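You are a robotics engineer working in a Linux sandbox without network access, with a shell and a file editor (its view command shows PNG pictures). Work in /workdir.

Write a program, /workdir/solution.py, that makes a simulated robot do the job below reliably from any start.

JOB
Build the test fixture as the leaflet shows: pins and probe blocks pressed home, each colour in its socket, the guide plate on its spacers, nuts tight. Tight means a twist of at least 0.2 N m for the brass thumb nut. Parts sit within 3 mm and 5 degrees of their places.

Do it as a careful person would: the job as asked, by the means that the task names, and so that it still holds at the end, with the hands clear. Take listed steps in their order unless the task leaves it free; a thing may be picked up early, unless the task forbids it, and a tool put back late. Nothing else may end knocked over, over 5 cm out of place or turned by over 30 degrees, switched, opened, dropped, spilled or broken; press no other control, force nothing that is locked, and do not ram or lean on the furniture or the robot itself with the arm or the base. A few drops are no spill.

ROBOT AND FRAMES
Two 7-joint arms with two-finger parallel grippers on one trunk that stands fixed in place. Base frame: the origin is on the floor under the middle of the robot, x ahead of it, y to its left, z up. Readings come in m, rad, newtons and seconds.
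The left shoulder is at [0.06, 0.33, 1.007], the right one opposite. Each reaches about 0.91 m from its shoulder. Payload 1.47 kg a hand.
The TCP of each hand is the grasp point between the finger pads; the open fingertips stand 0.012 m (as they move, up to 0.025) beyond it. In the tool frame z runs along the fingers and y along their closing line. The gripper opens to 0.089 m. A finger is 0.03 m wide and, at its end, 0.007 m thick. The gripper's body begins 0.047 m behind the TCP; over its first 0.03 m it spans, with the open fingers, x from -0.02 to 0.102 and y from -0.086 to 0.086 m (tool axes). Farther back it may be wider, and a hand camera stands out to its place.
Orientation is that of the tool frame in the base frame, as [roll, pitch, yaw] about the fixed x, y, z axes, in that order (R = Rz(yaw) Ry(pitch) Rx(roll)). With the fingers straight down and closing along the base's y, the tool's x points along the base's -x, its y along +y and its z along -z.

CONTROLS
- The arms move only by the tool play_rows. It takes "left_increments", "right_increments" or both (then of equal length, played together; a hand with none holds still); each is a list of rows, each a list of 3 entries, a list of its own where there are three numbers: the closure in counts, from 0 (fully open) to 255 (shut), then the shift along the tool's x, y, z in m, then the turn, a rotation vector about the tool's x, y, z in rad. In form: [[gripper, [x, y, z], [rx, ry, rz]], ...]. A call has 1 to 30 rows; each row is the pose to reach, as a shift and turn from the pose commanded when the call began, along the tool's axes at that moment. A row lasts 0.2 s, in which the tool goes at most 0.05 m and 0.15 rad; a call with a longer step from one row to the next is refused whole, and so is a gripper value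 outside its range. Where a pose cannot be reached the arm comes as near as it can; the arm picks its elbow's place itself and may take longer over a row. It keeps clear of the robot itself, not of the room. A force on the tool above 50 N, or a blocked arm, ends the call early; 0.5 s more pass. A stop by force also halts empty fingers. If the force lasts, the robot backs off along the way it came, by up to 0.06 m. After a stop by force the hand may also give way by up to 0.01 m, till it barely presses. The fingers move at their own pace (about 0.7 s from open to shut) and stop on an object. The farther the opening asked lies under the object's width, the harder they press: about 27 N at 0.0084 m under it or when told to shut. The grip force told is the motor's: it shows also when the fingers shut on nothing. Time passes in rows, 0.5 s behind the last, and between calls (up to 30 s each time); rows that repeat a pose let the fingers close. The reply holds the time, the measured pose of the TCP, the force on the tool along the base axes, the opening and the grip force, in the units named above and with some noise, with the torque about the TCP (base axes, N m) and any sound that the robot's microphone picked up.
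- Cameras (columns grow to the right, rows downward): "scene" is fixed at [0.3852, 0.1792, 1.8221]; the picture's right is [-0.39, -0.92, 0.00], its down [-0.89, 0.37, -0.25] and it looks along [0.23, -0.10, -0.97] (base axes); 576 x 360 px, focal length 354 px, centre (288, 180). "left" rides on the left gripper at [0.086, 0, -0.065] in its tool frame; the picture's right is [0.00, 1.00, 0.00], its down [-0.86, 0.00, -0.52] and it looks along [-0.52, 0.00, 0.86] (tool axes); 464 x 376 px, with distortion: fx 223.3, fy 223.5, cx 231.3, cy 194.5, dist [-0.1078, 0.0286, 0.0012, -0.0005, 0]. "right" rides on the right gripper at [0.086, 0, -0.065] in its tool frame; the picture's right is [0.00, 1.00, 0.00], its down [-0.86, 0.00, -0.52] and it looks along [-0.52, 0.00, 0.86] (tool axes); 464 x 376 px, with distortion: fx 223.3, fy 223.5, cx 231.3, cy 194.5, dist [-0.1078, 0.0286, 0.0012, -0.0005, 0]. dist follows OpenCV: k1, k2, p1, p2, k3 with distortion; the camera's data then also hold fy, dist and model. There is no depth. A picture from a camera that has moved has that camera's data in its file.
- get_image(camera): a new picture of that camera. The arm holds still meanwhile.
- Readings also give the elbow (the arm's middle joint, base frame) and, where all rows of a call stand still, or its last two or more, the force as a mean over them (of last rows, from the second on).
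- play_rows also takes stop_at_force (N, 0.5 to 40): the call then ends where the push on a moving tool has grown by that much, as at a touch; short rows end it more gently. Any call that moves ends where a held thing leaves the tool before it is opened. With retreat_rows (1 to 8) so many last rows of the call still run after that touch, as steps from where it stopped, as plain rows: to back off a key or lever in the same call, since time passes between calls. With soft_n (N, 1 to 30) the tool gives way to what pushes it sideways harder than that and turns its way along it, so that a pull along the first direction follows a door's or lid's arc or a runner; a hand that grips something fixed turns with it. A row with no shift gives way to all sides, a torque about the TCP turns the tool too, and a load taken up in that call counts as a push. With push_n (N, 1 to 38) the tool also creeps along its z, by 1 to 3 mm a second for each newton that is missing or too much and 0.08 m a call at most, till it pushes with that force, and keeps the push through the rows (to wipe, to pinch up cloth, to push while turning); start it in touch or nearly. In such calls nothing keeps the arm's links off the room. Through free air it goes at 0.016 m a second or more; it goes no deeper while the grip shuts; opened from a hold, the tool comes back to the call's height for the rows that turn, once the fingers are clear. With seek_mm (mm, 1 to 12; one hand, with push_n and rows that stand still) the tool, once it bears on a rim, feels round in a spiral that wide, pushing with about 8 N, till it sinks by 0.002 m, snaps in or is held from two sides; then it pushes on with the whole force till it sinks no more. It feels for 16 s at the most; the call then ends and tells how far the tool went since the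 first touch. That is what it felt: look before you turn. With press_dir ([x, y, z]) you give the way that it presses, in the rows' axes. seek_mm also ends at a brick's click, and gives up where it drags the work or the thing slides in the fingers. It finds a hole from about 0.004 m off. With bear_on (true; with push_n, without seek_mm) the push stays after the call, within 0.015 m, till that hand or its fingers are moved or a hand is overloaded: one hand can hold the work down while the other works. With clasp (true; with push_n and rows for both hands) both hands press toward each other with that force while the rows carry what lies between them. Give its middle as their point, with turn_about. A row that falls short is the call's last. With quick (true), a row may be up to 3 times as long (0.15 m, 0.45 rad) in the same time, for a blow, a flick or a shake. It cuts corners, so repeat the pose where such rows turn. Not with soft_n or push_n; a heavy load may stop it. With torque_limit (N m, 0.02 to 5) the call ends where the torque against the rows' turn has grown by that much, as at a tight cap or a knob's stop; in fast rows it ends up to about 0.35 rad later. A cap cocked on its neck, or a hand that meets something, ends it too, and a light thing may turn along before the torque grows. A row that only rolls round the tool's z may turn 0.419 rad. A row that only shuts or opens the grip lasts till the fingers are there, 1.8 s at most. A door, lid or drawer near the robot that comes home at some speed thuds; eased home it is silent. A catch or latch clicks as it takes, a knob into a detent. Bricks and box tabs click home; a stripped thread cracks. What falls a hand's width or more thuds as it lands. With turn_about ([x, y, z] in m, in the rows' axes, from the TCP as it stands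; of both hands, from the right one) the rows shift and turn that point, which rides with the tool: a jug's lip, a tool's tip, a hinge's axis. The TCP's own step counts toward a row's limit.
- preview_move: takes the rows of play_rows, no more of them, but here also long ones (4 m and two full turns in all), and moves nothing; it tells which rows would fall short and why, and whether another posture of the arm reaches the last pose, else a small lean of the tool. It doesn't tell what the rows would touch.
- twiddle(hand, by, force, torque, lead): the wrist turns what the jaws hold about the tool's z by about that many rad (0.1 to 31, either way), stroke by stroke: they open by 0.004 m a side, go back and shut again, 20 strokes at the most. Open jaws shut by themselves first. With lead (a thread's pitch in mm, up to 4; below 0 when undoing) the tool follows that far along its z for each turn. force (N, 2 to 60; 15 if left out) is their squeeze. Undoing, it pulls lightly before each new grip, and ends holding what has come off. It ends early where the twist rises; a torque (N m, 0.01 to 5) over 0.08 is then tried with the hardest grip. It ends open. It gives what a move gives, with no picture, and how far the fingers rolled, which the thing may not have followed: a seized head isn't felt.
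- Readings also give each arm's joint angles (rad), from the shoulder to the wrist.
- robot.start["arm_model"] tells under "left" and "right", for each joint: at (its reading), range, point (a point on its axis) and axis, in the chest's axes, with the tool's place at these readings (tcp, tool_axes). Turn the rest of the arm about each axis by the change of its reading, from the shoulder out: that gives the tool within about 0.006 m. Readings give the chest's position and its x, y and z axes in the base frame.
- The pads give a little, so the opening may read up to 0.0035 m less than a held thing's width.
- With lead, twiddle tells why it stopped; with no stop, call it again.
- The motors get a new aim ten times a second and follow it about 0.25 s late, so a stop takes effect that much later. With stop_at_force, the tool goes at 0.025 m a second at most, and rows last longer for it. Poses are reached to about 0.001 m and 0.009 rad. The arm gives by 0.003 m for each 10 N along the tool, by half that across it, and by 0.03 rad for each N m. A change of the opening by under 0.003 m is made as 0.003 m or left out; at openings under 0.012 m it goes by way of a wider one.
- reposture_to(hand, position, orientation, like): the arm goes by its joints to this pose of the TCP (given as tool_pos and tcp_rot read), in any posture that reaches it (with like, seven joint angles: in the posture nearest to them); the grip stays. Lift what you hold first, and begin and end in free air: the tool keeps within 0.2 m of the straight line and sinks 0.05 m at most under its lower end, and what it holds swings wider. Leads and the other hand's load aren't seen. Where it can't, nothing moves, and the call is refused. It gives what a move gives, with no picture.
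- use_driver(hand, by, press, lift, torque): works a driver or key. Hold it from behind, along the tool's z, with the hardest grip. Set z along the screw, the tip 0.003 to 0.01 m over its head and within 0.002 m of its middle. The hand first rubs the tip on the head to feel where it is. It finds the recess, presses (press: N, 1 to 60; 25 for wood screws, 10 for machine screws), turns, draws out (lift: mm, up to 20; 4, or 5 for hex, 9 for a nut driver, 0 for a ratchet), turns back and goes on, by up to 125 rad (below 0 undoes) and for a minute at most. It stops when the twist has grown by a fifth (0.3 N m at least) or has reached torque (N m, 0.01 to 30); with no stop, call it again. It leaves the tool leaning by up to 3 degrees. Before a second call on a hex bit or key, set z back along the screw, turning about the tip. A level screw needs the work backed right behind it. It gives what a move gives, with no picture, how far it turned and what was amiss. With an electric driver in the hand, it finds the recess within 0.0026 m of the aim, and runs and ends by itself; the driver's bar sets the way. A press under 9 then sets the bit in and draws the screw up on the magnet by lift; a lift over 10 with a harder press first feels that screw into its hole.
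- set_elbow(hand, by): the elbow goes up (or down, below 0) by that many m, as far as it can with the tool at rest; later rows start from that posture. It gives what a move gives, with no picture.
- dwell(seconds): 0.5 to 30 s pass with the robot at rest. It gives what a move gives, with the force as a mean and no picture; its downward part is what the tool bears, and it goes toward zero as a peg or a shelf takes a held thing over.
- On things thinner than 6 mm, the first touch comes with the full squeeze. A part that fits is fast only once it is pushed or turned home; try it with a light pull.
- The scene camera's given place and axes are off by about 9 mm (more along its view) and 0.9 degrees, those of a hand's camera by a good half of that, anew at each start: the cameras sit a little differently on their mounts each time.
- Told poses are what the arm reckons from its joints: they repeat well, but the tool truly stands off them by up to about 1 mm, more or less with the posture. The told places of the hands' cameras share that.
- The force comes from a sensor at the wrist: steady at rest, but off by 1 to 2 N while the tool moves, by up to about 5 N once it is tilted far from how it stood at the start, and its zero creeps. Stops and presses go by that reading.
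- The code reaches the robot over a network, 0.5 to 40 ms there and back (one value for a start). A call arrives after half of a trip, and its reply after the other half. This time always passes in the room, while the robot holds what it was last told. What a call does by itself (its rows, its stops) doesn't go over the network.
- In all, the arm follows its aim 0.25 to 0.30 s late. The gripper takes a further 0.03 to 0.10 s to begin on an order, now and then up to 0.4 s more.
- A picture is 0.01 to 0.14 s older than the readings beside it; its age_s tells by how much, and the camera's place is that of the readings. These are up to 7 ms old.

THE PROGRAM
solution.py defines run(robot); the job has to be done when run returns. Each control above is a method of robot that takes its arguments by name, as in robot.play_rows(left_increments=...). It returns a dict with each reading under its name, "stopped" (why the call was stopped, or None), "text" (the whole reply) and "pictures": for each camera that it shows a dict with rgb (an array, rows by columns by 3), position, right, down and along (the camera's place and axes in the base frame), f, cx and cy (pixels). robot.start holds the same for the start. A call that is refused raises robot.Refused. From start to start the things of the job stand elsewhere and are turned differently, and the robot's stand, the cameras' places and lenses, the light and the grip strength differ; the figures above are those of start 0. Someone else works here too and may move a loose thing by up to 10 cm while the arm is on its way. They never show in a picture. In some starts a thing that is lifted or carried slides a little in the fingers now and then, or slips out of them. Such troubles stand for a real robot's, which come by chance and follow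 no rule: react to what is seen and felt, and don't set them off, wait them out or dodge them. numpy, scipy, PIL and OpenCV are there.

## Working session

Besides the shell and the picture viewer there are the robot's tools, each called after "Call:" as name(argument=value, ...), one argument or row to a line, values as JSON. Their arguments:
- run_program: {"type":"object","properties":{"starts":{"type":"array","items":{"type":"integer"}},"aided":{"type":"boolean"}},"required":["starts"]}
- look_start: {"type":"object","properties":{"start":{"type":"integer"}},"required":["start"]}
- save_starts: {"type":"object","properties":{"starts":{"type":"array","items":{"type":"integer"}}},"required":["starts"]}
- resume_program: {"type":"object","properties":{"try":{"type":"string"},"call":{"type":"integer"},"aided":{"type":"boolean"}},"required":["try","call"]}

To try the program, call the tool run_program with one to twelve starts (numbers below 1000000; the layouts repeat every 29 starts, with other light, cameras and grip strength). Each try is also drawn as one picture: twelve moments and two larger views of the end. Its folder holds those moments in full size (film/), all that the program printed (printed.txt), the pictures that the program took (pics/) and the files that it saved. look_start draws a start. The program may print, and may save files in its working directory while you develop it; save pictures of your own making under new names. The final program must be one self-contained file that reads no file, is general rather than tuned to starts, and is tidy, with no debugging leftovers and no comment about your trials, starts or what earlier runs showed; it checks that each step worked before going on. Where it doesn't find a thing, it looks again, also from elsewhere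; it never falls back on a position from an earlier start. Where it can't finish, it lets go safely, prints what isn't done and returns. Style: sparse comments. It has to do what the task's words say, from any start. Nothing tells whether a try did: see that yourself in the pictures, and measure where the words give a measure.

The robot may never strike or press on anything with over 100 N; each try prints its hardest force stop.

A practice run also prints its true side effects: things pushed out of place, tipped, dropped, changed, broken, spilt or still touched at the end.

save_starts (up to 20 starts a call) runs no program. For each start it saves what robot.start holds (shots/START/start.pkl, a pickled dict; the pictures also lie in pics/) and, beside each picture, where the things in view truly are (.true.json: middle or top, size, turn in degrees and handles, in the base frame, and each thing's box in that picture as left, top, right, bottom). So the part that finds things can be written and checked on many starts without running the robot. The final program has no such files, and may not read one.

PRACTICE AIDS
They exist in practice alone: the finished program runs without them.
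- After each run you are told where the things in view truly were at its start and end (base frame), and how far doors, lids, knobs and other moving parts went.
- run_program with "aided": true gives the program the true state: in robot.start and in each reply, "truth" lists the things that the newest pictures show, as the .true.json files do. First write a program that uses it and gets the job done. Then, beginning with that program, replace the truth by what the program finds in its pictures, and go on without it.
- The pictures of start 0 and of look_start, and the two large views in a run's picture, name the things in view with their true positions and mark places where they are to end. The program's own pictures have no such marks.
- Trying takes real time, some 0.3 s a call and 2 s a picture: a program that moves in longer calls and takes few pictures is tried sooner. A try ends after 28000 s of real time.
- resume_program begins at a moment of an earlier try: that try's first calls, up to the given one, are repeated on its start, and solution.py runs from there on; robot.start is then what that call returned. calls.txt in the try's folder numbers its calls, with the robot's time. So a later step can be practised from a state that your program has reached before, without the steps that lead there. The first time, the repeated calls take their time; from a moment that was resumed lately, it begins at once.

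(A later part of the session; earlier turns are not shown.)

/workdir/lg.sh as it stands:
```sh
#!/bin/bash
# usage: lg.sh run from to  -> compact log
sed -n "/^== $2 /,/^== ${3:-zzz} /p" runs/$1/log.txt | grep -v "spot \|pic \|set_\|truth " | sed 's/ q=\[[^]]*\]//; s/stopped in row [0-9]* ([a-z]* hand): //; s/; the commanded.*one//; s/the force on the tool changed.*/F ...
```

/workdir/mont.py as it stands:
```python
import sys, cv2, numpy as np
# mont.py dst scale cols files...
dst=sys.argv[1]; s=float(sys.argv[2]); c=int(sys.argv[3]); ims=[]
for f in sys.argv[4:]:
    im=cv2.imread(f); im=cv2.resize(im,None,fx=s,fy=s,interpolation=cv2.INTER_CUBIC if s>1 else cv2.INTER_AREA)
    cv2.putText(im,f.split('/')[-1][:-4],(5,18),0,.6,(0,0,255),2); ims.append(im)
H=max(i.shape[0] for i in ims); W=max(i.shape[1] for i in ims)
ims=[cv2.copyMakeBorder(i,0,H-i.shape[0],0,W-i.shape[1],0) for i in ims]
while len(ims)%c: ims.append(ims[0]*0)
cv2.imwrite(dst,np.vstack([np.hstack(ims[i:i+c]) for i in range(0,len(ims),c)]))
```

Call:
run_program(
  starts=[7,0,8,12,2,25],
  aided=true,
)

```text
start 7: the program ran to its end; ended at 648 s after 387 calls; force stops 0; side effects: none; picture: runs/034_start7/film.png
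truly, at the start (base frame, m): green guide plate middle [0.75, 0.186, 0.784], turned -90.0 degrees; white spacer middle [0.601, 0.243, 0.774], turned 27.0 degrees; white spacer middle [0.593, 0.2, 0.774], turned 8.0 degrees; white spacer middle [0.584, -0.083, 0.774], turned -166.0 degrees; white spacer middle [0.526, 0.081, 0.774], turned -61.0 degrees; blue probe block middle [0.815, -0.337, 0.767], turned 51.0 degrees; red probe block middle [0.731, -0.458, 0.759], turned 48.0 degrees; blue probe block middle [0.621, -0.266, 0.767], turned -165.0 degrees; yellow probe block middle [0.494, -0.026, 0.759], turned 174.0 degrees; blue probe block middle [0.636, -0.412, 0.767], turned -64.0 degrees; red probe block middle [0.819, -0.295, 0.767], turned 58.0 degrees; red probe block middle [0.776, -0.41, 0.767], turned -18.0 degrees; yellow probe block middle [0.57, -0.365, 0.767], turned 82.0 degrees; yellow probe block middle [0.612, -0.211, 0.767], turned -118.0 degrees; tooling pin middle [0.825, -0.084, 0.765], turned -173.0 degrees; tooling pin middle [0.81, -0.395, 0.765], turned 101.0 degrees
truly, at the end (base frame, m): green guide plate middle [0.75, 0.186, 0.784], turned -90.0 degrees; white spacer middle [0.601, 0.243, 0.774], turned 28.0 degrees; white spacer middle [0.593, 0.2, 0.774], turned 8.0 degrees; white spacer middle [0.584, -0.083, 0.774], turned -166.0 degrees; white spacer middle [0.526, 0.081, 0.774], turned -61.0 degrees; blue probe block middle [0.815, -0.337, 0.767], turned 51.0 degrees; red probe block middle [0.731, -0.458, 0.759], turned 48.0 degrees; blue probe block middle [0.621, -0.266, 0.767], turned -165.0 degrees; yellow probe block middle [0.494, -0.026, 0.759], turned 174.0 degrees; blue probe block middle [0.636, -0.412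, 0.767], turned -63.0 degrees; red probe block middle [0.819, -0.295, 0.767], turned 60.0 degrees; red probe block middle [0.776, -0.41, 0.767], turned -17.0 degrees; yellow probe block middle [0.57, -0.365, 0.767], turned 81.0 degrees; yellow probe block middle [0.612, -0.211, 0.767], turned -119.0 degrees; tooling pin middle [0.715, 0.0, 0.828], turned 97.0 degrees; tooling pin middle [0.675, -0.139, 0.828], turned -82.0 degrees
left [] t 648 real 1235

start 0: the program ran to its end; ended at 308 s after 201 calls; force stops 0; side effects: none; picture: runs/034_start0/film.png
truly, at the start (base frame, m): green guide plate middle [0.75, 0.286, 0.784], turned -90.0 degrees; white spacer middle [0.655, 0.219, 0.774], turned -85.0 degrees; white spacer middle [0.629, 0.18, 0.774], turned -101.0 degrees; white spacer middle [0.499, 0.257, 0.766], turned 84.0 degrees; white spacer middle [0.627, 0.421, 0.766], turned -10.0 degrees; blue probe block middle [0.504, -0.057, 0.761], turned 130.0 degrees; red probe block middle [0.819, 0.095, 0.767], turned 129.0 degrees; blue probe block middle [0.634, -0.229, 0.767], turned -102.0 degrees; yellow probe block middle [0.808, -0.292, 0.767], turned 15.0 degrees; blue probe block middle [0.546, -0.251, 0.767], turned -20.0 degrees; red probe block middle [0.75, -0.327, 0.767], turned -80.0 degrees; red probe block middle [0.57, -0.354, 0.762], turned -75.0 degrees; yellow probe block middle [0.541, 0.019, 0.767], turned -54.0 degrees; yellow probe block middle [0.696, -0.116, 0.767], turned -29.0 degrees; tooling pin middle [0.686, -0.144, 0.765], turned 68.0 degrees; tooling pin middle [0.621, -0.189, 0.765], turned 13.0 degrees
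truly, at the end (base frame, m): green guide plate middle [0.75, 0.286, 0.784], turned -90.0 degrees; white spacer middle [0.655, 0.219, 0.774], turned -85.0 degrees; white spacer middle [0.629, 0.18, 0.774], turned -101.0 degrees; white spacer middle [0.499, 0.257, 0.766], turned 84.0 degrees; white spacer middle [0.627, 0.421, 0.766], turned -10.0 degrees; blue probe block middle [0.504, -0.057, 0.761], turned 129.0 degrees; red probe block middle [0.819, 0.095, 0.767], turned 129.0 degrees; blue probe block middle [0.634, -0.229, 0.767], turned -102.0 degrees; yellow probe block middle [0.808, -0.292, 0.767], turned 15.0 degrees; blue probe block middle [0.546, -0.251, 0.767], turned -20.0 degrees; red probe block middle [0.75, -0.327, 0.767], turned -80.0 degrees; red probe block middle [0.57, -0.354, 0.762], turned -77.0 degrees; yellow probe block middle [0.541, 0.019, 0.767], turned -54.0 degrees; yellow probe block middle [0.552, -0.123, 0.767], turned -30.0 degrees; tooling pin middle [0.675, -0.04, 0.828], turned 129.0 degrees; brass thumb nut middle [0.566, 0.414, 0.758], turned 153.0 degrees
left [] t 308 real 697

start 8: the program ran to its end; ended at 292 s after 183 calls; force stops 0; side effects: none; picture: runs/034_start8/film.png
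truly, at the start (base frame, m): green guide plate middle [0.6, 0.136, 0.784], turned -90.0 degrees; white spacer middle [0.428, 0.146, 0.774], turned -54.0 degrees; white spacer middle [0.372, 0.265, 0.766], turned -35.0 degrees; white spacer middle [0.462, 0.268, 0.766], turned -173.0 degrees; white spacer middle [0.402, -0.07, 0.774], turned 77.0 degrees; blue probe block middle [0.665, -0.462, 0.767], turned -144.0 degrees; red probe block middle [0.597, -0.279, 0.767], turned -68.0 degrees; blue probe block middle [0.406, -0.45, 0.767], turned 68.0 degrees; yellow probe block middle [0.396, -0.392, 0.767], turned 38.0 degrees; blue probe block middle [0.453, -0.289, 0.767], turned 162.0 degrees; red probe block middle [0.482, -0.455, 0.767], turned -91.0 degrees; red probe block middle [0.354, -0.408, 0.761], turned -173.0 degrees; yellow probe block middle [0.495, -0.273, 0.767], turned -72.0 degrees; yellow probe block middle [0.419, -0.152, 0.767], turned 176.0 degrees; tooling pin middle [0.478, -0.336, 0.765], turned 130.0 degrees; tooling pin middle [0.473, -0.494, 0.765], turned 17.0 degrees
truly, at the end (base frame, m): green guide plate middle [0.6, 0.136, 0.784], turned -90.0 degrees; white spacer middle [0.428, 0.146, 0.774], turned -54.0 degrees; white spacer middle [0.372, 0.265, 0.766], turned -35.0 degrees; white spacer middle [0.462, 0.268, 0.766], turned -173.0 degrees; white spacer middle [0.402, -0.07, 0.774], turned 77.0 degrees; blue probe block middle [0.665, -0.462, 0.767], turned -144.0 degrees; red probe block middle [0.597, -0.279, 0.767], turned -68.0 degrees; blue probe block middle [0.406, -0.45, 0.767], turned 68.0 degrees; yellow probe block middle [0.396, -0.392, 0.767], turned 38.0 degrees; blue probe block middle [0.453, -0.289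, 0.767], turned 162.0 degrees; red probe block middle [0.482, -0.455, 0.767], turned -91.0 degrees; red probe block middle [0.354, -0.408, 0.761], turned -173.0 degrees; yellow probe block middle [0.495, -0.273, 0.767], turned -72.0 degrees; yellow probe block middle [0.419, -0.152, 0.767], turned 176.0 degrees; tooling pin middle [0.565, -0.049, 0.828], turned 98.0 degrees; tooling pin middle [0.525, -0.19, 0.828], turned 96.0 degrees
left [] t 292 real 706

start 12: the program ran to its end; ended at 533 s after 340 calls; force stops 0; side effects: none; picture: runs/034_start12/film.png
truly, at the start (base frame, m): green guide plate middle [0.7, 0.186, 0.784], turned -90.0 degrees; white spacer middle [0.555, 0.321, 0.766], turned -2.0 degrees; white spacer middle [0.466, 0.317, 0.766], turned 109.0 degrees; white spacer middle [0.508, 0.163, 0.774], turned -166.0 degrees; white spacer middle [0.474, 0.245, 0.774], turned -111.0 degrees; blue probe block middle [0.463, -0.255, 0.767], turned 165.0 degrees; red probe block middle [0.592, -0.362, 0.767], turned -161.0 degrees; blue probe block middle [0.572, -0.255, 0.767], turned -72.0 degrees; yellow probe block middle [0.623, -0.207, 0.767], turned 36.0 degrees; blue probe block middle [0.672, -0.226, 0.767], turned 158.0 degrees; red probe block middle [0.78, -0.166, 0.767], turned -120.0 degrees; red probe block middle [0.72, -0.425, 0.767], turned -13.0 degrees; yellow probe block middle [0.803, -0.404, 0.759], turned 70.0 degrees; yellow probe block middle [0.6, -0.45, 0.763], turned -58.0 degrees; tooling pin middle [0.631, -0.288, 0.765], turned 141.0 degrees; tooling pin middle [0.508, -0.298, 0.765], turned 7.0 degrees
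truly, at the end (base frame, m): green guide plate middle [0.7, 0.186, 0.784], turned -90.0 degrees; white spacer middle [0.555, 0.321, 0.766], turned -2.0 degrees; white spacer middle [0.466, 0.317, 0.766], turned 109.0 degrees; white spacer middle [0.508, 0.163, 0.774], turned -166.0 degrees; white spacer middle [0.474, 0.245, 0.774], turned -111.0 degrees; blue probe block middle [0.463, -0.255, 0.767], turned 165.0 degrees; red probe block middle [0.592, -0.362, 0.767], turned -161.0 degrees; blue probe block middle [0.572, -0.255, 0.767], turned -72.0 degrees; yellow probe block middle [0.623, -0.207, 0.767], turned 36.0 degrees; blue probe block middle [0.672, -0.226, 0.767], turned 158.0 degrees; red probe block middle [0.78, -0.166, 0.767], turned -120.0 degrees; red probe block middle [0.72, -0.425, 0.767], turned -13.0 degrees; yellow probe block middle [0.803, -0.404, 0.759], turned 70.0 degrees; yellow probe block middle [0.6, -0.45, 0.762], turned -58.0 degrees; tooling pin middle [0.625, -0.14, 0.828], turned -68.0 degrees; tooling pin middle [0.665, 0.0, 0.828], turned 107.0 degrees
left [] t 533 real 1056

start 2: the program ran to its end; ended at 255 s after 154 calls; force stops 0; side effects: none; picture: runs/034_start2/film.png
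truly, at the start (base frame, m): green guide plate middle [0.75, 0.286, 0.784], turned -90.0 degrees; white spacer middle [0.645, 0.394, 0.774], turned -109.0 degrees; white spacer middle [0.588, 0.06, 0.774], turned 89.0 degrees; white spacer middle [0.587, 0.142, 0.774], turned -132.0 degrees; white spacer middle [0.565, 0.332, 0.774], turned 100.0 degrees; blue probe block middle [0.64, -0.265, 0.767], turned 42.0 degrees; red probe block middle [0.631, -0.158, 0.767], turned -14.0 degrees; blue probe block middle [0.554, -0.312, 0.767], turned 30.0 degrees; yellow probe block middle [0.579, -0.151, 0.767], turned -70.0 degrees; blue probe block middle [0.647, -0.325, 0.767], turned -56.0 degrees; red probe block middle [0.84, -0.141, 0.766], turned 5.0 degrees; red probe block middle [0.665, -0.183, 0.767], turned -164.0 degrees; yellow probe block middle [0.575, -0.072, 0.767], turned -11.0 degrees; yellow probe block middle [0.579, -0.22, 0.767], turned -175.0 degrees; tooling pin middle [0.816, -0.22, 0.765], turned -39.0 degrees; tooling pin middle [0.534, -0.028, 0.765], turned -1.0 degrees
truly, at the end (base frame, m): green guide plate middle [0.75, 0.286, 0.784], turned -90.0 degrees; white spacer middle [0.645, 0.394, 0.774], turned -109.0 degrees; white spacer middle [0.588, 0.06, 0.774], turned 89.0 degrees; white spacer middle [0.587, 0.142, 0.774], turned -132.0 degrees; white spacer middle [0.565, 0.332, 0.774], turned 100.0 degrees; blue probe block middle [0.64, -0.265, 0.767], turned 42.0 degrees; red probe block middle [0.631, -0.158, 0.767], turned -14.0 degrees; blue probe block middle [0.554, -0.312, 0.767], turned 30.0 degrees; yellow probe block middle [0.579, -0.151, 0.767], turned -70.0 degrees; blue probe block middle [0.647, -0.325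, 0.767], turned -56.0 degrees; red probe block middle [0.84, -0.141, 0.766], turned 5.0 degrees; red probe block middle [0.665, -0.183, 0.767], turned -164.0 degrees; yellow probe block middle [0.575, -0.072, 0.767], turned -11.0 degrees; yellow probe block middle [0.579, -0.22, 0.767], turned -175.0 degrees; tooling pin middle [0.675, -0.04, 0.828], turned -68.0 degrees; tooling pin middle [0.715, 0.099, 0.828], turned 101.0 degrees
left [] t 255 real 651

start 25: the program ran to its end; ended at 601 s after 387 calls; force stops 0; side effects: none; picture: runs/034_start25/film.png
truly, at the start (base frame, m): green guide plate middle [0.75, 0.136, 0.784], turned -90.0 degrees; white spacer middle [0.589, 0.157, 0.774], turned 59.0 degrees; white spacer middle [0.629, 0.27, 0.766], turned 66.0 degrees; white spacer middle [0.501, -0.231, 0.766], turned -153.0 degrees; white spacer middle [0.527, 0.272, 0.759], turned 0.0 degrees; blue probe block middle [0.703, -0.497, 0.762], turned -99.0 degrees; red probe block middle [0.84, -0.401, 0.766], turned 6.0 degrees; blue probe block middle [0.581, -0.48, 0.767], turned 118.0 degrees; yellow probe block middle [0.754, -0.467, 0.767], turned 142.0 degrees; blue probe block middle [0.571, -0.331, 0.767], turned -124.0 degrees; red probe block middle [0.828, -0.272, 0.767], turned 27.0 degrees; red probe block middle [0.601, -0.294, 0.767], turned -85.0 degrees; yellow probe block middle [0.509, -0.432, 0.765], turned -180.0 degrees; yellow probe block middle [0.66, -0.5, 0.761], turned -130.0 degrees; tooling pin middle [0.651, -0.374, 0.768], turned 170.0 degrees; tooling pin middle [0.554, -0.439, 0.765], turned 15.0 degrees
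truly, at the end (base frame, m): green guide plate middle [0.75, 0.136, 0.784], turned -90.0 degrees; white spacer middle [0.66, 0.111, 0.774], turned 75.0 degrees; white spacer middle [0.629, 0.27, 0.766], turned 66.0 degrees; white spacer middle [0.501, -0.231, 0.766], turned -153.0 degrees; white spacer middle [0.527, 0.272, 0.759], turned 0.0 degrees; blue probe block middle [0.703, -0.497, 0.762], turned -99.0 degrees; red probe block middle [0.84, -0.4, 0.766], turned 6.0 degrees; blue probe block middle [0.581, -0.48, 0.767], turned 118.0 degrees; yellow probe block middle [0.754, -0.467, 0.767], turned 142.0 degrees; blue probe block middle [0.571, -0.331, 0.767], turned -124.0 degrees; red probe block middle [0.828, -0.272, 0.767], turned 27.0 degrees; red probe block middle [0.601, -0.294, 0.767], turned -85.0 degrees; yellow probe block middle [0.509, -0.433, 0.765], turned -180.0 degrees; yellow probe block middle [0.66, -0.5, 0.761], turned -130.0 degrees; brass thumb nut middle [0.849, 0.117, 0.758], turned -104.0 degrees; brass thumb nut middle [0.525, 0.02, 0.766], turned -177.0 degrees
left [] t 601 real 1162
```

```bash
cd /workdir; for s in 7 25; do echo "#### $s"; W=170 ./lg.sh 034_start$s 0 | grep -v "lean" | head -90; done
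```

```text
#### 7
== 0 call 74 t=107 real=410
   seen [('pin', [131.0, -7.0, -39.0], 0.24)]
>> plan pin [131.  -7. -39.] rR10.6END[a90 x-12 d4]
   confirm pin [-0.3  0.  -0. ] [-1.3  0.1 -0.9] 0.39
   approach off [ 0.1 -0.3 -0.9]
   in hand [ 1.7  0.1 -0. ] [-0.7 -0.  -0.7] 0.37
   lowered 0.5 [-0.4 -0.8]
   confirm pin [-2.6  0.1  0.2] [-0.2  0.1  1.7] 0.41
>> plan pin [-123.  205.  -39.] lG2.3[a86 x-25 d2]
   confirm pin [-1.  -0.7  0.5] [-0.7  0.3  2.1] 0.5
   approach off [ 0.3 -0.3  0.6]
   in hand [-0.1  0.  -0.8] [-1.1  0.5 -0. ] 0.33
   fixture [ 0.1 -0.  -0. ] [0.   0.   0.17] 0.65 2138
   lowered 4.3 [-0.1 -1.3]
   pressed -3.1 [-0.4 -0.5] 1
   confirm pin [ 0.1  0.9 -0.2] [-3.2 -1.9  0. ] 0.37
== 1 call 126 t=203 real=555
   seen [('pin', [122.0, -324.0, -39.0], 0.31), ('red block', [85.0, -341.0, -37.0], 0.47)]
>> plan pin [ 122. -324.  -39.] rR6.0[a-80 x-4 d3]
   confirm pin [-0.1 -0.5  0. ] [ 0.1  0.7 -2.2] 0.41
   approach off [-0.3  0.5 -1. ]
   seen [('nut', [-195.0, 211.0, -45.0], 0.62), ('nut', [-123.0, 86.0, -37.0], 0.74), ('nut', [-45.0, 188.0, -38.0], 0.71), ('spacer', [-94.0, 313.0, -30.0], 0.63), ('spa
   seen []
   seen [('nut', [-195.0, 211.0, -46.0], 0.6), ('spacer', [-169.0, 151.0, -30.0], 0.69)]
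   seen []
   seen [('blue block', [-58.0, -345.0, -37.0], 0.57)]
   seen [('yellow block', [-202.0, 40.0, -45.0], 0.49)]
   seen [('yellow block', [-125.0, -291.0, -37.0], 0.46)]
   seen [('blue block', [-78.0, -196.0, -37.0], 0.46), ('yellow block', [-85.0, -144.0, -37.0], 0.5)]
   seen [('red block', [38.0, -385.0, -44.0], 0.36)]
   seen [('spacer', [-111.0, -13.0, -30.0], 0.83)]
   seen [('red block', [125.0, -221.0, -37.0], 0.43), ('blue block', [122.0, -264.0, -37.0], 0.54)]
   seen [('nut', [-123.0, 86.0, -38.0], 0.69)]
   seen [('nut', [-45.0, 188.0, -38.0], 0.68)]
   seen [('spacer', [-102.0, 270.0, -30.0], 0.75), ('spacer', [-94.0, 313.0, -30.0], 0.8)]
   seen [('spacer', [-111.0, -13.0, -30.0], 0.85)]
   seen [('yellow block', [-163.0, -1.0, -35.0], 0.27), ('pin', [-184.0, 44.0, -32.0], 0.17), ('nut', [-197.0, 211.0, -45.0], 0.51), ('blue block', [-58.0, -345.0, -37.0]
   seen [('yellow block', [-201.0, 40.0, -45.0], 0.55)]
   seen [('yellow block', [-201.0, 41.0, -45.0], 0.54)]
   seen []
   seen [('nut', [-195.0, 210.0, -46.0], 0.54)]
   seen [('pin', [116.0, -323.0, -39.0], 0.35), ('red block', [85.0, -341.0, -37.0], 0.5)]
>> plan pin [ 116. -323.  -39.] rR6.1[a-80 x-8 d3]
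   confirm pin [0.1 0.5 0. ] [ 0.   0.1 -0. ] 0.43
   approach off [-0.1 -0.3  0.4]
   in hand [-0.3 -0.  -0. ] [0.  0.4 0.8] 0.48
   lowered -0.2 [ 0.2 -0.6]
   confirm pin [ 0.6 -0.2  0.2] [ 0.2  0.4 -0.4] 0.53
>> plan pin [-120.  205.  -39.] rG2.8[a90 x-24 d3]
   confirm pin [-1.1  0.4  0.3] [ 0.1  0.1 -2.7] 0.31
   approach off [ 0.3  0.1 -0.4]
   seen [('nut', [-123.0, 87.0, -37.0], 0.74), ('spacer', [-111.0, -12.0, -30.0], 0.81), ('spacer', [-169.0, 151.0, -29.0], 0.51), ('nut', [-45.0, 188.0, -37.0], 0.66), (
   seen [('pin', [-115.0, 177.0, -39.0], 0.42)]
>> plan pin [-115.  177.  -39.] rG3.8[a90 x-24 d3]
   confirm pin [-0.1  0.3  0.2] [0.9 1.4 1. ] 0.39
   approach off [-0.   0.3  0.4]
   in hand [ 0.1  0.  -0.2] [0.9 1.4 0.2] 0.24
   fixture [-0.   0.1 -0.1] [0.   0.   0.08] 0.66 1794
   lowered 5.7 [-0.1  0.6]
   pressed -2.0 [-0.5  1.6] 1
   confirm pin [-0.4  0.2  0.3] [ 0.4  0.4 -0. ] 0.4
== 2 call 383 t=641 real=1227
== end call 383 t=641 real=1227
#### 25
== 0 call 75 t=117 real=448
   seen [('pin', [-51.0, -253.0, -37.0], 0.39)]
>> plan pin [ -51. -253.  -37.] rR5.9[a80 x12 d4]
   confirm pin [0.3 0.  0.4] [-0.1 -1.1 -0.7] 0.54
   approach off [-0.4 -0.5 -0.4]
   in hand [-0.2 -0.   0. ] [ 1.   0.3 -1.9] 0.4
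   lowered 0.5 [0.3 0.3]
   confirm pin [0.4 1.  0.4] [-0.6 -2.7  0.7] 0.59
>> plan pin [-120.  206.  -39.] lG2.3[a86 x-25 d2]
   confirm pin [-0.7 -0.2  0.5] [-0.1 -0.5  0.7] 0.54
   approach off [-0.2  0.5 -0.5]
   seen []
   seen [('pin', [-144.0, -312.0, -39.0], 0.4), ('yellow block', [-190.0, -312.0, -42.0], 0.51), ('blue block', [-116.0, -356.0, -37.0], 0.43)]
>> plan pin [-144. -312.  -39.] rR6.8[a90 x-8 d4]
   confirm pin [ 0.7 -0.8  0.5] [-1.6 -0.5 -0.6] 0.43
   approach off [-0.4  0.1  0.2]
   in hand [-0.3  0.6  0. ] [0.2 0.1 0.1] 0.43
   lowered 11.0 [2.3 3.8]
   revised 6.5 [0.5755 0.0456 0.7645]
   in hand [-0.6  0.7  0. ] [1.2 0.3 2.1] 0.2
   lowered -1.6 [ 0.3 -0.1]
   confirm pin [ 1.4 -0.7  0.4] [-1.  -0.3 -1.7] 0.53
>> plan pin [-119.  164.  -39.] lG3.4[a90 x-24 d3]
   confirm pin [-0.3 -0.1  0.4] [ 0.2  0.1 -1.3] 0.46
   approach off [-0.6  0.4 -0. ]
   in hand [ 0.1 -0.   0.3] [-2.  -0.6  0. ] 0.16
   fixture [-1.3 -1.1 -0.3] [ 0.   -0.    0.04] 0.69 1686
   lowered 6.6 [0.6 0.1]
   pressed -0.7 [-0.3 -0.2] 1
   confirm pin [0.1 0.7 0.1] [ 0.5 -0.9  0. ] 0.43
== 1 call 193 t=293 real=663
   seen [('nut', [-198.0, 268.0, -41.0], 0.6)]
   seen []
   seen []
   seen []
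   seen [('nut', [-146.0, -56.0, -38.0], 0.53)]
   seen [('spacer', [-65.0, 391.0, -38.0], 0.83)]
   seen [('blue block', [-125.0, -213.0, -37.0], 0.41), ('red block', [-93.0, -177.0, -37.0], 0.36)]
   seen [('yellow block', [-36.0, -383.0, -44.0], 0.45), ('blue block', [8.0, -380.0, -44.0], 0.45)]
   seen [('spacer', [-167.0, 394.0, -45.0], 0.75)]
   seen [('nut', [155.0, 238.0, -45.0], 0.63)]
   seen [('yellow block', [57.0, -343.0, -38.0], 0.37)]
   seen [('spacer', [-194.0, -110.0, -38.0], 0.75)]
   seen [('nut', [-169.0, 141.0, -38.0], 0.58)]
   seen []
   seen [('nut', [-201.0, 268.0, -41.0], 0.46), ('yellow block', [-162.0, -29.0, -36.0], 0.26), ('nut', [155.0, 239.0, -46.0], 0.72), ('spacer', [-168.0, 393.0, -45.0], 0
   seen []
   seen []
   seen []
   seen [('pin', [-112.0, 210.0, -39.0], 0.38)]
>> plan pin [-112.  210.  -39.] rG1.4[a90 x-24 d3]
   confirm pin [ 0.6 -0.6  0.4] [0.2 0.7 2.3] 0.56
   approach off [-0.2 -0.4 -0.4]
   in hand [ 0.1 -0.  -0.6] [-0.3 -1.1 -0. ] 0.02
   fixture [0.9 1.5 0. ] [ 0.   -0.   -0.04] 0.68 1973
   lowered 6.0 [0.  0.3]
   pressed 0.0 [ 0. -0.] 1
   confirm pin [ 0.  -0.8  0. ] [1.  0.2 0. ] 0.4
== 2 call 384 t=594 real=1153
== end call 384 t=594 real=1153
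```

```bash
cd /workdir && V=1 W=230 ./lg.sh 034_start7 1 | head -24; echo; grep -n "approach off" -A3 runs/034_start7/log.txt | sed 's/ q=.*\]//' | tail -12 | cut -c1-200; grep -n "approach off" -A4 runs/034_start25/log.txt | sed 's/ q=[^]]*\]//' | cut -c1-200 | sed -n 7,13p
```

```text
== 1 call 126 t=203 real=555
  #127 t=209 l play 22 p=[0.2284, 0.4982, 1.0626] op=0.0119 F=[0.2, 0.0, -0.1]  
  #128 t=209 l play 1 p=[0.2287, 0.498, 1.0625] op=0.0119 F=[0.1, 0.2, -0.1]  
  #129 t=210 l play 1 p=[0.2302, 0.4999, 1.0563] op=0.0119 F=[-0.1, 0.5, 0.1]  
  #130 t=214 r play 16 p=[0.7775, -0.3877, 0.8178] op=0.0888 F=[-0.3, 0.2, 0.4]  
  #131 t=215 r play 1 p=[0.7775, -0.3876, 0.8191] op=0.0888 F=[-0.2, 0.0, 0.5]  
  #133 t=217 r play 10 p=[0.7903, -0.3762, 0.8235] op=0.0888 F=[-0.4, 0.1, 0.6]  
  #134 t=218 r play 1 p=[0.7904, -0.3761, 0.8236] op=0.0888 F=[-0.4, 0.0, 0.6]  
  #135 t=219 r play 1 p=[0.7894, -0.3745, 0.8224] op=0.0888 F=[-0.3, 0.1, 0.6]  
  #136 t=220 r play 1 p=[0.7893, -0.3745, 0.8225] op=0.0888 F=[-0.3, 0.2, 0.5]  
   seen [('pin', [122.0, -324.0, -39.0], 0.31), ('red block', [85.0, -341.0, -37.0], 0.47)]
>> plan pin [ 122. -324.  -39.] rR6.0[a-80 x-4 d3]
  #138 t=226 r play 9 p=[0.8166, -0.3938, 0.8325] op=0.0264 F=[-0.6, 0.2, 0.4]  
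  #139 t=227 r play 1 p=[0.8165, -0.3938, 0.8323] op=0.0264 F=[-0.5, 0.1, 0.3]  
   confirm pin [-0.1 -0.5  0. ] [ 0.1  0.7 -2.2] 0.41
  #141 t=228 r play 2 p=[0.8162, -0.3948, 0.8193] op=0.0264 F=[-0.5, 0.0, 0.6]  
  #142 t=230 r play 2 stop_at_force=5 p=[0.8163, -0.3945, 0.7864] op=0.0264 F=[-0.3, 0.1, 0.6]  
   approach off [-0.3  0.5 -1. ]
  #143 t=231 r play 1 p=[0.8164, -0.3945, 0.7875] op=0.0139 F=[-0.3, 0.0, 0.7]  
  #144 t=232 r play 2 p=[0.8168, -0.3947, 0.8124] op=0.0053 F=[-0.5, 0.0, 0.5] the held thing left the tool 
  #145 t=236 r play 16 p=[0.5739, 0.1347, 0.7999] op=0.0053 F=[-0.7, -0.3, 0.6]  
  #146 t=237 r play 3 p=[0.5733, 0.1347, 0.8449] op=0.0053 F=[-0.4, -0.3, 0.5]  
  #147 t=239 r play 4 p=[0.5544, 0.1094, 0.9154] op=0.0888 F=[-0.4, 0.1, 0.6]  
  #148 t=240 r play 1 p=[0.5544, 0.1094, 0.9153] op=0.0888 F=[-0.4, 0.1, 0.6]  

498-  #328 t=558 r play 2 p=[0.815, -0.3931, 0.8138] op=0.0139 F=[-0.5, 0.4, 0.1]  
499-  #329 t=562 r play 16 p=[0.5758, 0.1325, 0.7994] op=0.0139 F=[-0.6, 0.1, 0.1]  
--
524:   approach off [ 0.3  0.1 -0.4]
525-  #346 t=581 r play 1 p=[0.5514, 0.144, 0.7857] op=0.004 F=[-0.4, 0.6, 0.3]  
526-  #347 t=582 r play 2 p=[0.5509, 0.1444, 0.8108] op=0.004 F=[-0.4, 0.6, -0.4]  
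527-  #348 t=583 r play 17 p=[0.5849, 0.0624, 0.8784] op=0.0 F=[-0.4, 0.3, 0.1] stopped in row 4 (right hand): the held thing left the tool; the commanded pose is now the measured one 
--
562:   approach off [-0.   0.3  0.4]
563-  #368 t=624 r play 1 p=[0.5591, 0.1201, 0.7862] op=0.004 F=[-0.6, 0.6, 0.3]  
564-  #369 t=625 r play 2 p=[0.5588, 0.1197, 0.8116] op=0.004 F=[-0.5, 0.7, 0.0]  
565-  #370 t=629 r play 16 p=[0.6754, -0.1619, 0.8678] op=0.004 F=[-0.4, 0.8, 0.4]  
161:   approach off [-0.2  0.5 -0.5]
162-  #111 t=192 l play 1 p=[0.6006, 0.0814, 0.7849] op=0.004 F=[0.2, 0.4, 0.6]  
163-  #112 t=193 l play 2 p=[0.6006, 0.0814, 0.8103] op=0.0 F=[0.1, 0.4, 0.4] stopped in row 2 (left hand): the held thing left the tool; the commanded pose is now the measured one 
164-  #113 t=197 l play 17 p=[0.7157, -0.0285, 0.8687] op=0.0 F=[0.9, -2.0, 2.1]  
165-  #114 t=199 l set_ by=0.3 p=[0.7159, -0.0287, 0.8688] op=0.0 F=[0.6, -2.3, 2.1]  
--
197:   approach off [-0.4  0.1  0.2]
```

```bash
cd /workdir && for s in 0 2 7 8 12 25; do echo "## $s"; grep -v "^  #\|spot\|lean" runs/034_start$s/log.txt | grep -A2 -B4 "pressed" | grep -v "^--" | sed 's/^ *//' | tr '\n' '|' | sed 's/confirm pin/\n   &/g' | cut -c1-330; echo; done; grep -c "left the tool" runs/034*/log.txt; for s in 0 12; do  W=150 ./lg.sh 034_start$s 0 | grep "plan\|seen\|==" | head -40; done
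```

```text
## 0
truth hand [ 0.3 -1.  -0.4] tilt 1 vs 0|in hand [ 0. -0. -0.] [-1.6  0.3 -0. ] 0.34|fixture [ 0.2  0.6 -0. ] [ 0.   -0.   -0.09] 0.67 2164|lowered 6.8 [-0.4 -0.3]|pressed -2.0 [-0.3 -0.4] 1|truth confirm [ 0.1 -0.8 -1.2] tilt 1 vs 0|
   confirm pin [-0.1  0.2  0.6] [ 1.4 -1.5 -0. ] 0.4|truth hand [ 0.9  0.1 -1.8] tilt 0 vs 0|in hand [-0.  -0.  -0.4] [-1.4  0.3 -0. ] 0.14|fixture [-0.3 -0.5  0.6] [ 0.   -0.   -0.04] 0.74 1163|lowered 5.9 [-0.4  0.1]|pressed -1.7 [-0. -1.] 1|truth confirm [ 0.6 -0.3 -1.2] tilt 1 vs 0|
   confirm pin [-0.2 -0.7  0.1] [-0.1 -0.5 -0. ] 0.41|

## 2
truth hand [0.2 0.9 0.7] tilt 0 vs 0|in hand [-0.1  0.  -0.5] [ 1.1 -0.  -0. ] 0.15|fixture [ 0.2 -0.4  0.7] [-0.    0.    0.01] 0.69 2065|lowered 5.5 [ 0.1 -0. ]|pressed -3.0 [ 0.  -0.8] 1|truth confirm [ 0.1 -0.4  1.3] tilt 2 vs 0|
   confirm pin [ 0.4 -0.8  0.2] [-0.7 -0.7  0. ] 0.42|in hand [-0.  -0.  -0.6] [ 0.5 -0.4  0. ] -0.11|fixture [-0.5  0.1  0.1] [-0.    0.    0.12] 0.64 2143|lowered 8.2 [-0.2  0.1]|felt 6.2 [0.1 0.1]|pressed -2.9 [-0.1  0.3] 1|truth confirm [0.4 0.5 1.3] tilt 1 vs 0|
   confirm pin [-0.  -0.5  0.5] [-0.6  1.1  0. ] 0.34|

## 7
truth hand [ 0.1 -1.   0.2] tilt 0 vs 0|in hand [-0.1  0.  -0.8] [-1.1  0.5 -0. ] 0.33|fixture [ 0.1 -0.  -0. ] [0.   0.   0.17] 0.65 2138|lowered 4.3 [-0.1 -1.3]|pressed -3.1 [-0.4 -0.5] 1|truth confirm [ 0.1 -0.1  0.3] tilt 1 vs 0|
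   confirm pin [ 0.1  0.9 -0.2] [-3.2 -1.9  0. ] 0.37|truth hand [-0.3 -1.2  0.6] tilt 0 vs 0|in hand [ 0.1  0.  -0.2] [0.9 1.4 0.2] 0.24|fixture [-0.   0.1 -0.1] [0.   0.   0.08] 0.66 1794|lowered 5.7 [-0.1  0.6]|pressed -2.0 [-0.5  1.6] 1|truth confirm [-0.2 -0.1  0.3] tilt 3 vs 0|
   confirm pin [-0.4  0.2  0.3] [ 0.4  0.4 -0. ] 0.4|

## 8
truth hand [-0.2  1.3  1.1] tilt 1 vs 0|in hand [0.  0.  0.1] [ 1.8 -1.  -0.2] 0.12|fixture [ 0.1 -0.3  0.1] [0.   0.   0.07] 0.71 2347|lowered 6.9 [-0.2  0.5]|pressed 0.1 [-0.5 -0.4] 1|truth confirm [0.3 1.3 0.8] tilt 3 vs 0|
   confirm pin [-0.4  1.4 -0. ] [-3.6 -0.4  0. ] 0.41|in hand [-0.1 -0.  -0.3] [-0.7 -0.2 -0. ] 0.36|fixture [-0.1  0.2  0.2] [ 0.    0.   -0.15] 0.57 760|lowered 7.7 [-0.1 -0.1]|felt 6.4 [ 0.1 -0.5]|pressed -0.1 [-0.5  0. ] 1|truth confirm [0.1 0.4 0.8] tilt 1 vs 0|
   confirm pin [-0.1 -1.4  0. ] [-4.3 -1.1  0. ] 0.48|

## 12
truth hand [0.9 0.8 1.8] tilt 1 vs 0|in hand [ 0.4  0.1 -0.3] [1.6 0.  0.4] 0.25|fixture [-0.6 -0.3 -0.3] [ 0.   -0.   -0.05] 0.7 2162|lowered 5.6 [ 0.6 -0.6]|pressed -3.1 [ 0.6 -0.7] 1|truth confirm [1.3 0.2 0.4] tilt 1 vs 0|
   confirm pin [ 0.2 -0.1  0.1] [ 0.4 -1.  -0. ] 0.33|in hand [-0.1 -0.   0.1] [0.7 0.  0. ] 0.16|fixture [-0.4 -0.   0.8] [ 0.   -0.    0.46] 0.65 2040|lowered 10.0 [0.6 0.6]|felt 7.0 [0.2 0.2]|pressed -2.9 [-0.7  2.1] 1|truth confirm [1.2 0.4 0.4] tilt 1 vs 0|
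   confirm pin [0.4 0.8 0. ] [1.8 1.1 0. ] 0.38|

## 25
truth hand [0.3 0.7 1.3] tilt 1 vs 0|in hand [ 0.1 -0.   0.3] [-2.  -0.6  0. ] 0.16|fixture [-1.3 -1.1 -0.3] [ 0.   -0.    0.04] 0.69 1686|lowered 6.6 [0.6 0.1]|pressed -0.7 [-0.3 -0.2] 1|truth confirm [0.4 0.4 0.3] tilt 1 vs 0|
   confirm pin [0.1 0.7 0.1] [ 0.5 -0.9  0. ] 0.43|truth hand [-0.6 -0.9  0.3] tilt 1 vs 0|in hand [ 0.1 -0.  -0.6] [-0.3 -1.1 -0. ] 0.02|fixture [0.9 1.5 0. ] [ 0.   -0.   -0.04] 0.68 1973|lowered 6.0 [0.  0.3]|pressed 0.0 [ 0. -0.] 1|truth confirm [-0.5 -1.1  0.3] tilt 0 vs 0|
   confirm pin [ 0.  -0.8  0. ] [1.  0.2 0. ] 0.4|

runs/034_start0/log.txt:0
runs/034_start12/log.txt:0
runs/034_start2/log.txt:0
runs/034_start25/log.txt:1
runs/034_start7/log.txt:2
runs/034_start8/log.txt:0
== 0 call 73 t=103 real=442
   seen [('yellow block', [5.0, -148.0, -37.0], 0.53), ('pin', [-3.0, -177.0, -39.0], 0.36)]
   seen [('yellow block', [4.0, -147.0, -37.0], 0.51), ('pin', [-3.0, -177.0, -39.0], 0.33)]
>> plan yellow block [   4. -147.  -37.] rR5.0[a-90 x12 d-1t]
   seen [('pin', [-2.0, -177.0, -39.0], 0.39)]
>> plan pin [  -2. -177.  -39.] rR10.9skew15[a-70 x-12 d4]
>> plan pin [-119.  185.  -39.] lG2.3[a86 x-25 d2]
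== 1 call 151 t=237 real=617
   seen [('blue block', [-62.0, -264.0, -37.0], 0.52), ('pin', [-74.0, -213.0, -39.0], 0.27)]
>> plan pin [ -74. -213.  -39.] lR7.7[a110 x-8 d2t]
>> plan pin [-120.  184.  -39.] rG3.3[a83 x-25 d0]
== 2 call 199 t=302 real=692
== end call 199 t=302 real=692
== 0 call 85 t=133 real=481
   seen []
   seen [('pin', [-137.0, -235.0, -39.0], 0.34)]
>> plan pin [-137. -235.  -39.] lG5.5[a86 x-25 d-0t]
== 1 call 128 t=223 real=605
   seen []
   seen [('yellow block', [160.0, -330.0, -45.0], 0.55)]
   seen [('spacer', [-178.0, 387.0, -38.0], 0.81)]
   seen [('spacer', [-89.0, 391.0, -38.0], 0.82)]
   seen [('blue block', [-71.0, -189.0, -37.0], 0.47)]
   seen [('nut', [-107.0, 101.0, -38.0], 0.69)]
   seen [('red block', [-56.0, -293.0, -37.0], 0.36)]
   seen [('red block', [80.0, -356.0, -37.0], 0.44)]
   seen [('nut', [-43.0, 176.0, -39.0], 0.57)]
   seen [('yellow block', [-18.0, -135.0, -36.0], 0.46), ('blue block', [24.0, -154.0, -37.0], 0.55)]
   seen [('spacer', [-137.0, 233.0, -30.0], 0.82)]
   seen [('red block', [135.0, -92.0, -36.0], 0.36)]
   seen [('nut', [-172.0, 134.0, -38.0], 0.62)]
   seen [('nut', [-165.0, 28.0, -38.0], 0.54)]
   seen [('spacer', [-178.0, 387.0, -37.0], 0.56), ('yellow block', [-162.0, -30.0, -35.0], 0.31), ('nut', [-107.0, 100.0, -37.0], 0.74), ('spacer', [
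   seen [('pin', [-8.0, -213.0, -38.0], 0.37)]
>> plan pin [  -8. -213.  -38.] rR12.6skew30[a110 x-12 d4]
>> plan pin [-118. -328.  -39.] rG1.6[a90 x-24 d3]
== 2 call 337 t=526 real=1049
== end call 337 t=526 real=1049
```

```bash
cd /workdir && grep -A14 "lowered 5.7" runs/034_start7/log.txt | sed 's/ q=[^]]*\]//' | cut -c1-170; grep -A14 "lowered 6.9" runs/034_start8/log.txt | sed 's/ q=[^]]*\]//' | cut -c1-170;  grep -v "^  #" runs/034_start12/log.txt | sed -n '/^== 0/,/^== 1/p' | head -12;  grep -v "^  #" runs/034_start12/log.txt | sed -n '/^== 1/,/^== 2/p' | head -8; grep -v "^  #" runs/034_start12/log.txt | sed -n '1,/^== 0/p' | grep -i "pin" | cut -c1-600
```

```text
   lowered 5.7 [-0.1  0.6]
  #376 t=635 r play 2 p=[0.6749, -0.1603, 0.8526] op=0.004 F=[-1.6, 0.3, 6.9]  
      lean [ 0.2 -0.1 -0.1]
  #377 t=636 r play 2 p=[0.6749, -0.1601, 0.851] op=0.004 F=[-1.8, -0.4, 11.2]  
      lean [ 0.4 -0.4 -0.2]
  #378 t=637 r play 2 p=[0.6747, -0.1594, 0.8453] op=0.004 F=[-0.1, 2.2, 8.9]  snap
  #379 t=638 r play 2 p=[0.6746, -0.1594, 0.8454] op=0.004 F=[1.1, 2.5, -2.1]  
   pressed -2.0 [-0.5  1.6] 1
  #380 t=639 r play 1 p=[0.6739, -0.1595, 0.8467] op=0.0119 F=[-0.5, 0.7, 0.1]  
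  #381 t=640 r play 3 p=[0.6746, -0.1602, 0.8918] op=0.0119 F=[-0.5, 0.6, 0.4]  
  #382 t=641 r play 1 p=[0.6746, -0.1601, 0.8915] op=0.0119 F=[-0.5, 0.6, 0.4]  
  #383 pic right
      truth confirm [-0.2 -0.1  0.3] tilt 3 vs 0
   confirm pin [-0.4  0.2  0.3] [ 0.4  0.4 -0. ] 0.4
== 2 call 383 t=641 real=1227
   lowered 6.9 [-0.2  0.5]
  #126 t=224 l play 2 p=[0.5651, -0.028, 0.8522] op=0.004 F=[-1.4, 2.4, 6.4]  
      lean [-0.2  0.2 -0.2]
  #127 t=224 l play 2 p=[0.5649, -0.0276, 0.8505] op=0.004 F=[-0.3, 2.4, 9.7]  
      lean [-0.5 -0.1 -0.2]
  #128 t=226 l play 2 p=[0.5643, -0.0286, 0.8462] op=0.004 F=[1.0, -0.2, 10.1]  snap
  #129 t=226 l play 2 p=[0.5643, -0.0288, 0.8463] op=0.004 F=[2.0, -1.0, -4.8]  
   pressed 0.1 [-0.5 -0.4] 1
  #130 t=229 l play 1 p=[0.5643, -0.0289, 0.8465] op=0.012 F=[0.7, 0.3, 0.2]  
  #131 t=230 l play 3 p=[0.564, -0.0287, 0.893] op=0.012 F=[0.7, -0.1, -0.2]  
  #132 t=231 l play 1 p=[0.564, -0.0287, 0.8927] op=0.012 F=[0.4, 0.1, -0.1]  
  #133 pic left
      truth confirm [0.3 1.3 0.8] tilt 3 vs 0
   confirm pin [-0.4  1.4 -0. ] [-3.6 -0.4  0. ] 0.41
== 1 call 133 t=231 real=627
== 0 call 85 t=133 real=481
      spot 0.32 [  -6. -208.  -36.] ('pin', 0.15)
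      spot 0.13 [  -2. -200.  -36.] None
   seen []
      spot 0.37 [-134. -248.  -36.] ('pin', 0.34)
   seen [('pin', [-137.0, -235.0, -39.0], 0.34)]
>> plan pin [-137. -235.  -39.] lG5.5[a86 x-25 d-0t]
      truth confirm [0.7 0.8 0.4] tilt 90 vs 90
   confirm pin [-0.5  0.4  0.3] [-0.2 -0.   2.6] 0.4
   approach off [ 1.   0.2 -0.3]
      truth hand [0.9 0.8 1.8] tilt 1 vs 0
   in hand [ 0.4  0.1 -0.3] [1.6 0.  0.4] 0.25
== 1 call 128 t=223 real=605
   seen []
      spot 0.40 [ 162. -340.  -44.] ('yellow block', 0.55)
   seen [('yellow block', [160.0, -330.0, -45.0], 0.55)]
      spot 0.26 [-170.  380.  -44.] ('spacer', 0.81)
      spot 0.18 [-202.  352.  -44.] ('pin', 0.18)
   seen [('spacer', [-178.0, 387.0, -38.0], 0.81)]
      spot 0.37 [-98. 396. -44.] ('spacer', 0.82)
      spot 0.39 [-134. -248.  -36.] ('pin', 0.27)
      spot 0.36 [  -2. -200.  -36.] ('pin', 0.24)
      spot 0.20 [ 62. 412. -44.] ('pin', 0.18)
   seen [('yellow block', [160.0, -330.0, -45.0], 0.49), ('spacer', [-179.0, 387.0, -37.0], 0.61), ('spacer', [-90.0, 391.0, -38.0], 0.71), ('yellow block', [-162.0, -34.0, -33.0], 0.28), ('blue block', [-72.0, -189.0, -38.0], 0.46), ('nut', [-41.0, -387.0, -43.0], 0.47), ('nut', [-108.0, 100.0, -37.0], 0.69), ('red block', [-56.0, -293.0, -36.0], 0.39), ('nut', [-168.0, 30.0, -36.0], 0.53), ('red block', [79.0, -355.0, -37.0], 0.39), ('nut', [-44.0, 176.0, -37.0], 0.71), ('pin', [-136.0, -235.0, -39.0], 0.27), ('yellow block', [-19.0, -135.0, -37.0], 0.46), ('blue block', [23.0, -154.0, -36.0
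```

```bash
cd /workdir && cat pic.py; grep -n "pic " runs/034_start12/log.txt | sed -n '20,30p'; grep -n "^== 0" runs/034_start12/log.txt
```

```text
import sys,re,glob,subprocess
run,scale,cols,*calls=sys.argv[1:]
ns=[int(m) for m in re.findall(r'#(\d+) pic',open(f'runs/{run}/log.txt').read())]
fs=sorted((f for f in glob.glob(f'runs/{run}/pics/*.png') if not f.split('/')[-1].startswith('000')),key=lambda f:int(f.split('/')[-1].split('_')[0]))
print(len(ns),len(fs))
sel=[fs[len(fs)-len(ns)+ns.index(int(c))] for c in calls]; print(sel)
subprocess.run(['python3','mont.py','v/a.png',scale,cols]+sel)
77:  #75 pic right
81:  #79 pic right
84:  #82 pic right
87:  #85 pic right
123:  #88 pic right
129:  #94 pic right
137:  #99 pic right
140:  #102 pic right
149:  #108 pic left
161:  #117 pic left
180:  #128 pic left
120:== 0 call 85 t=133 real=481
```

```bash
cd /workdir && N=$(grep -B12 "seen \[('pin', \[-8.0" runs/034_start12/log.txt | grep -o "#[0-9]* pic" | tr -d '#pic ' | tr '\n' ' '); echo $N; python3 pic.py 034_start12 1.5 2 88 94 $N
```

```text
279 282
78 78
['runs/034_start12/pics/107_right.png', 'runs/034_start12/pics/113_right.png', 'runs/034_start12/pics/314_right.png', 'runs/034_start12/pics/317_right.png']
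```

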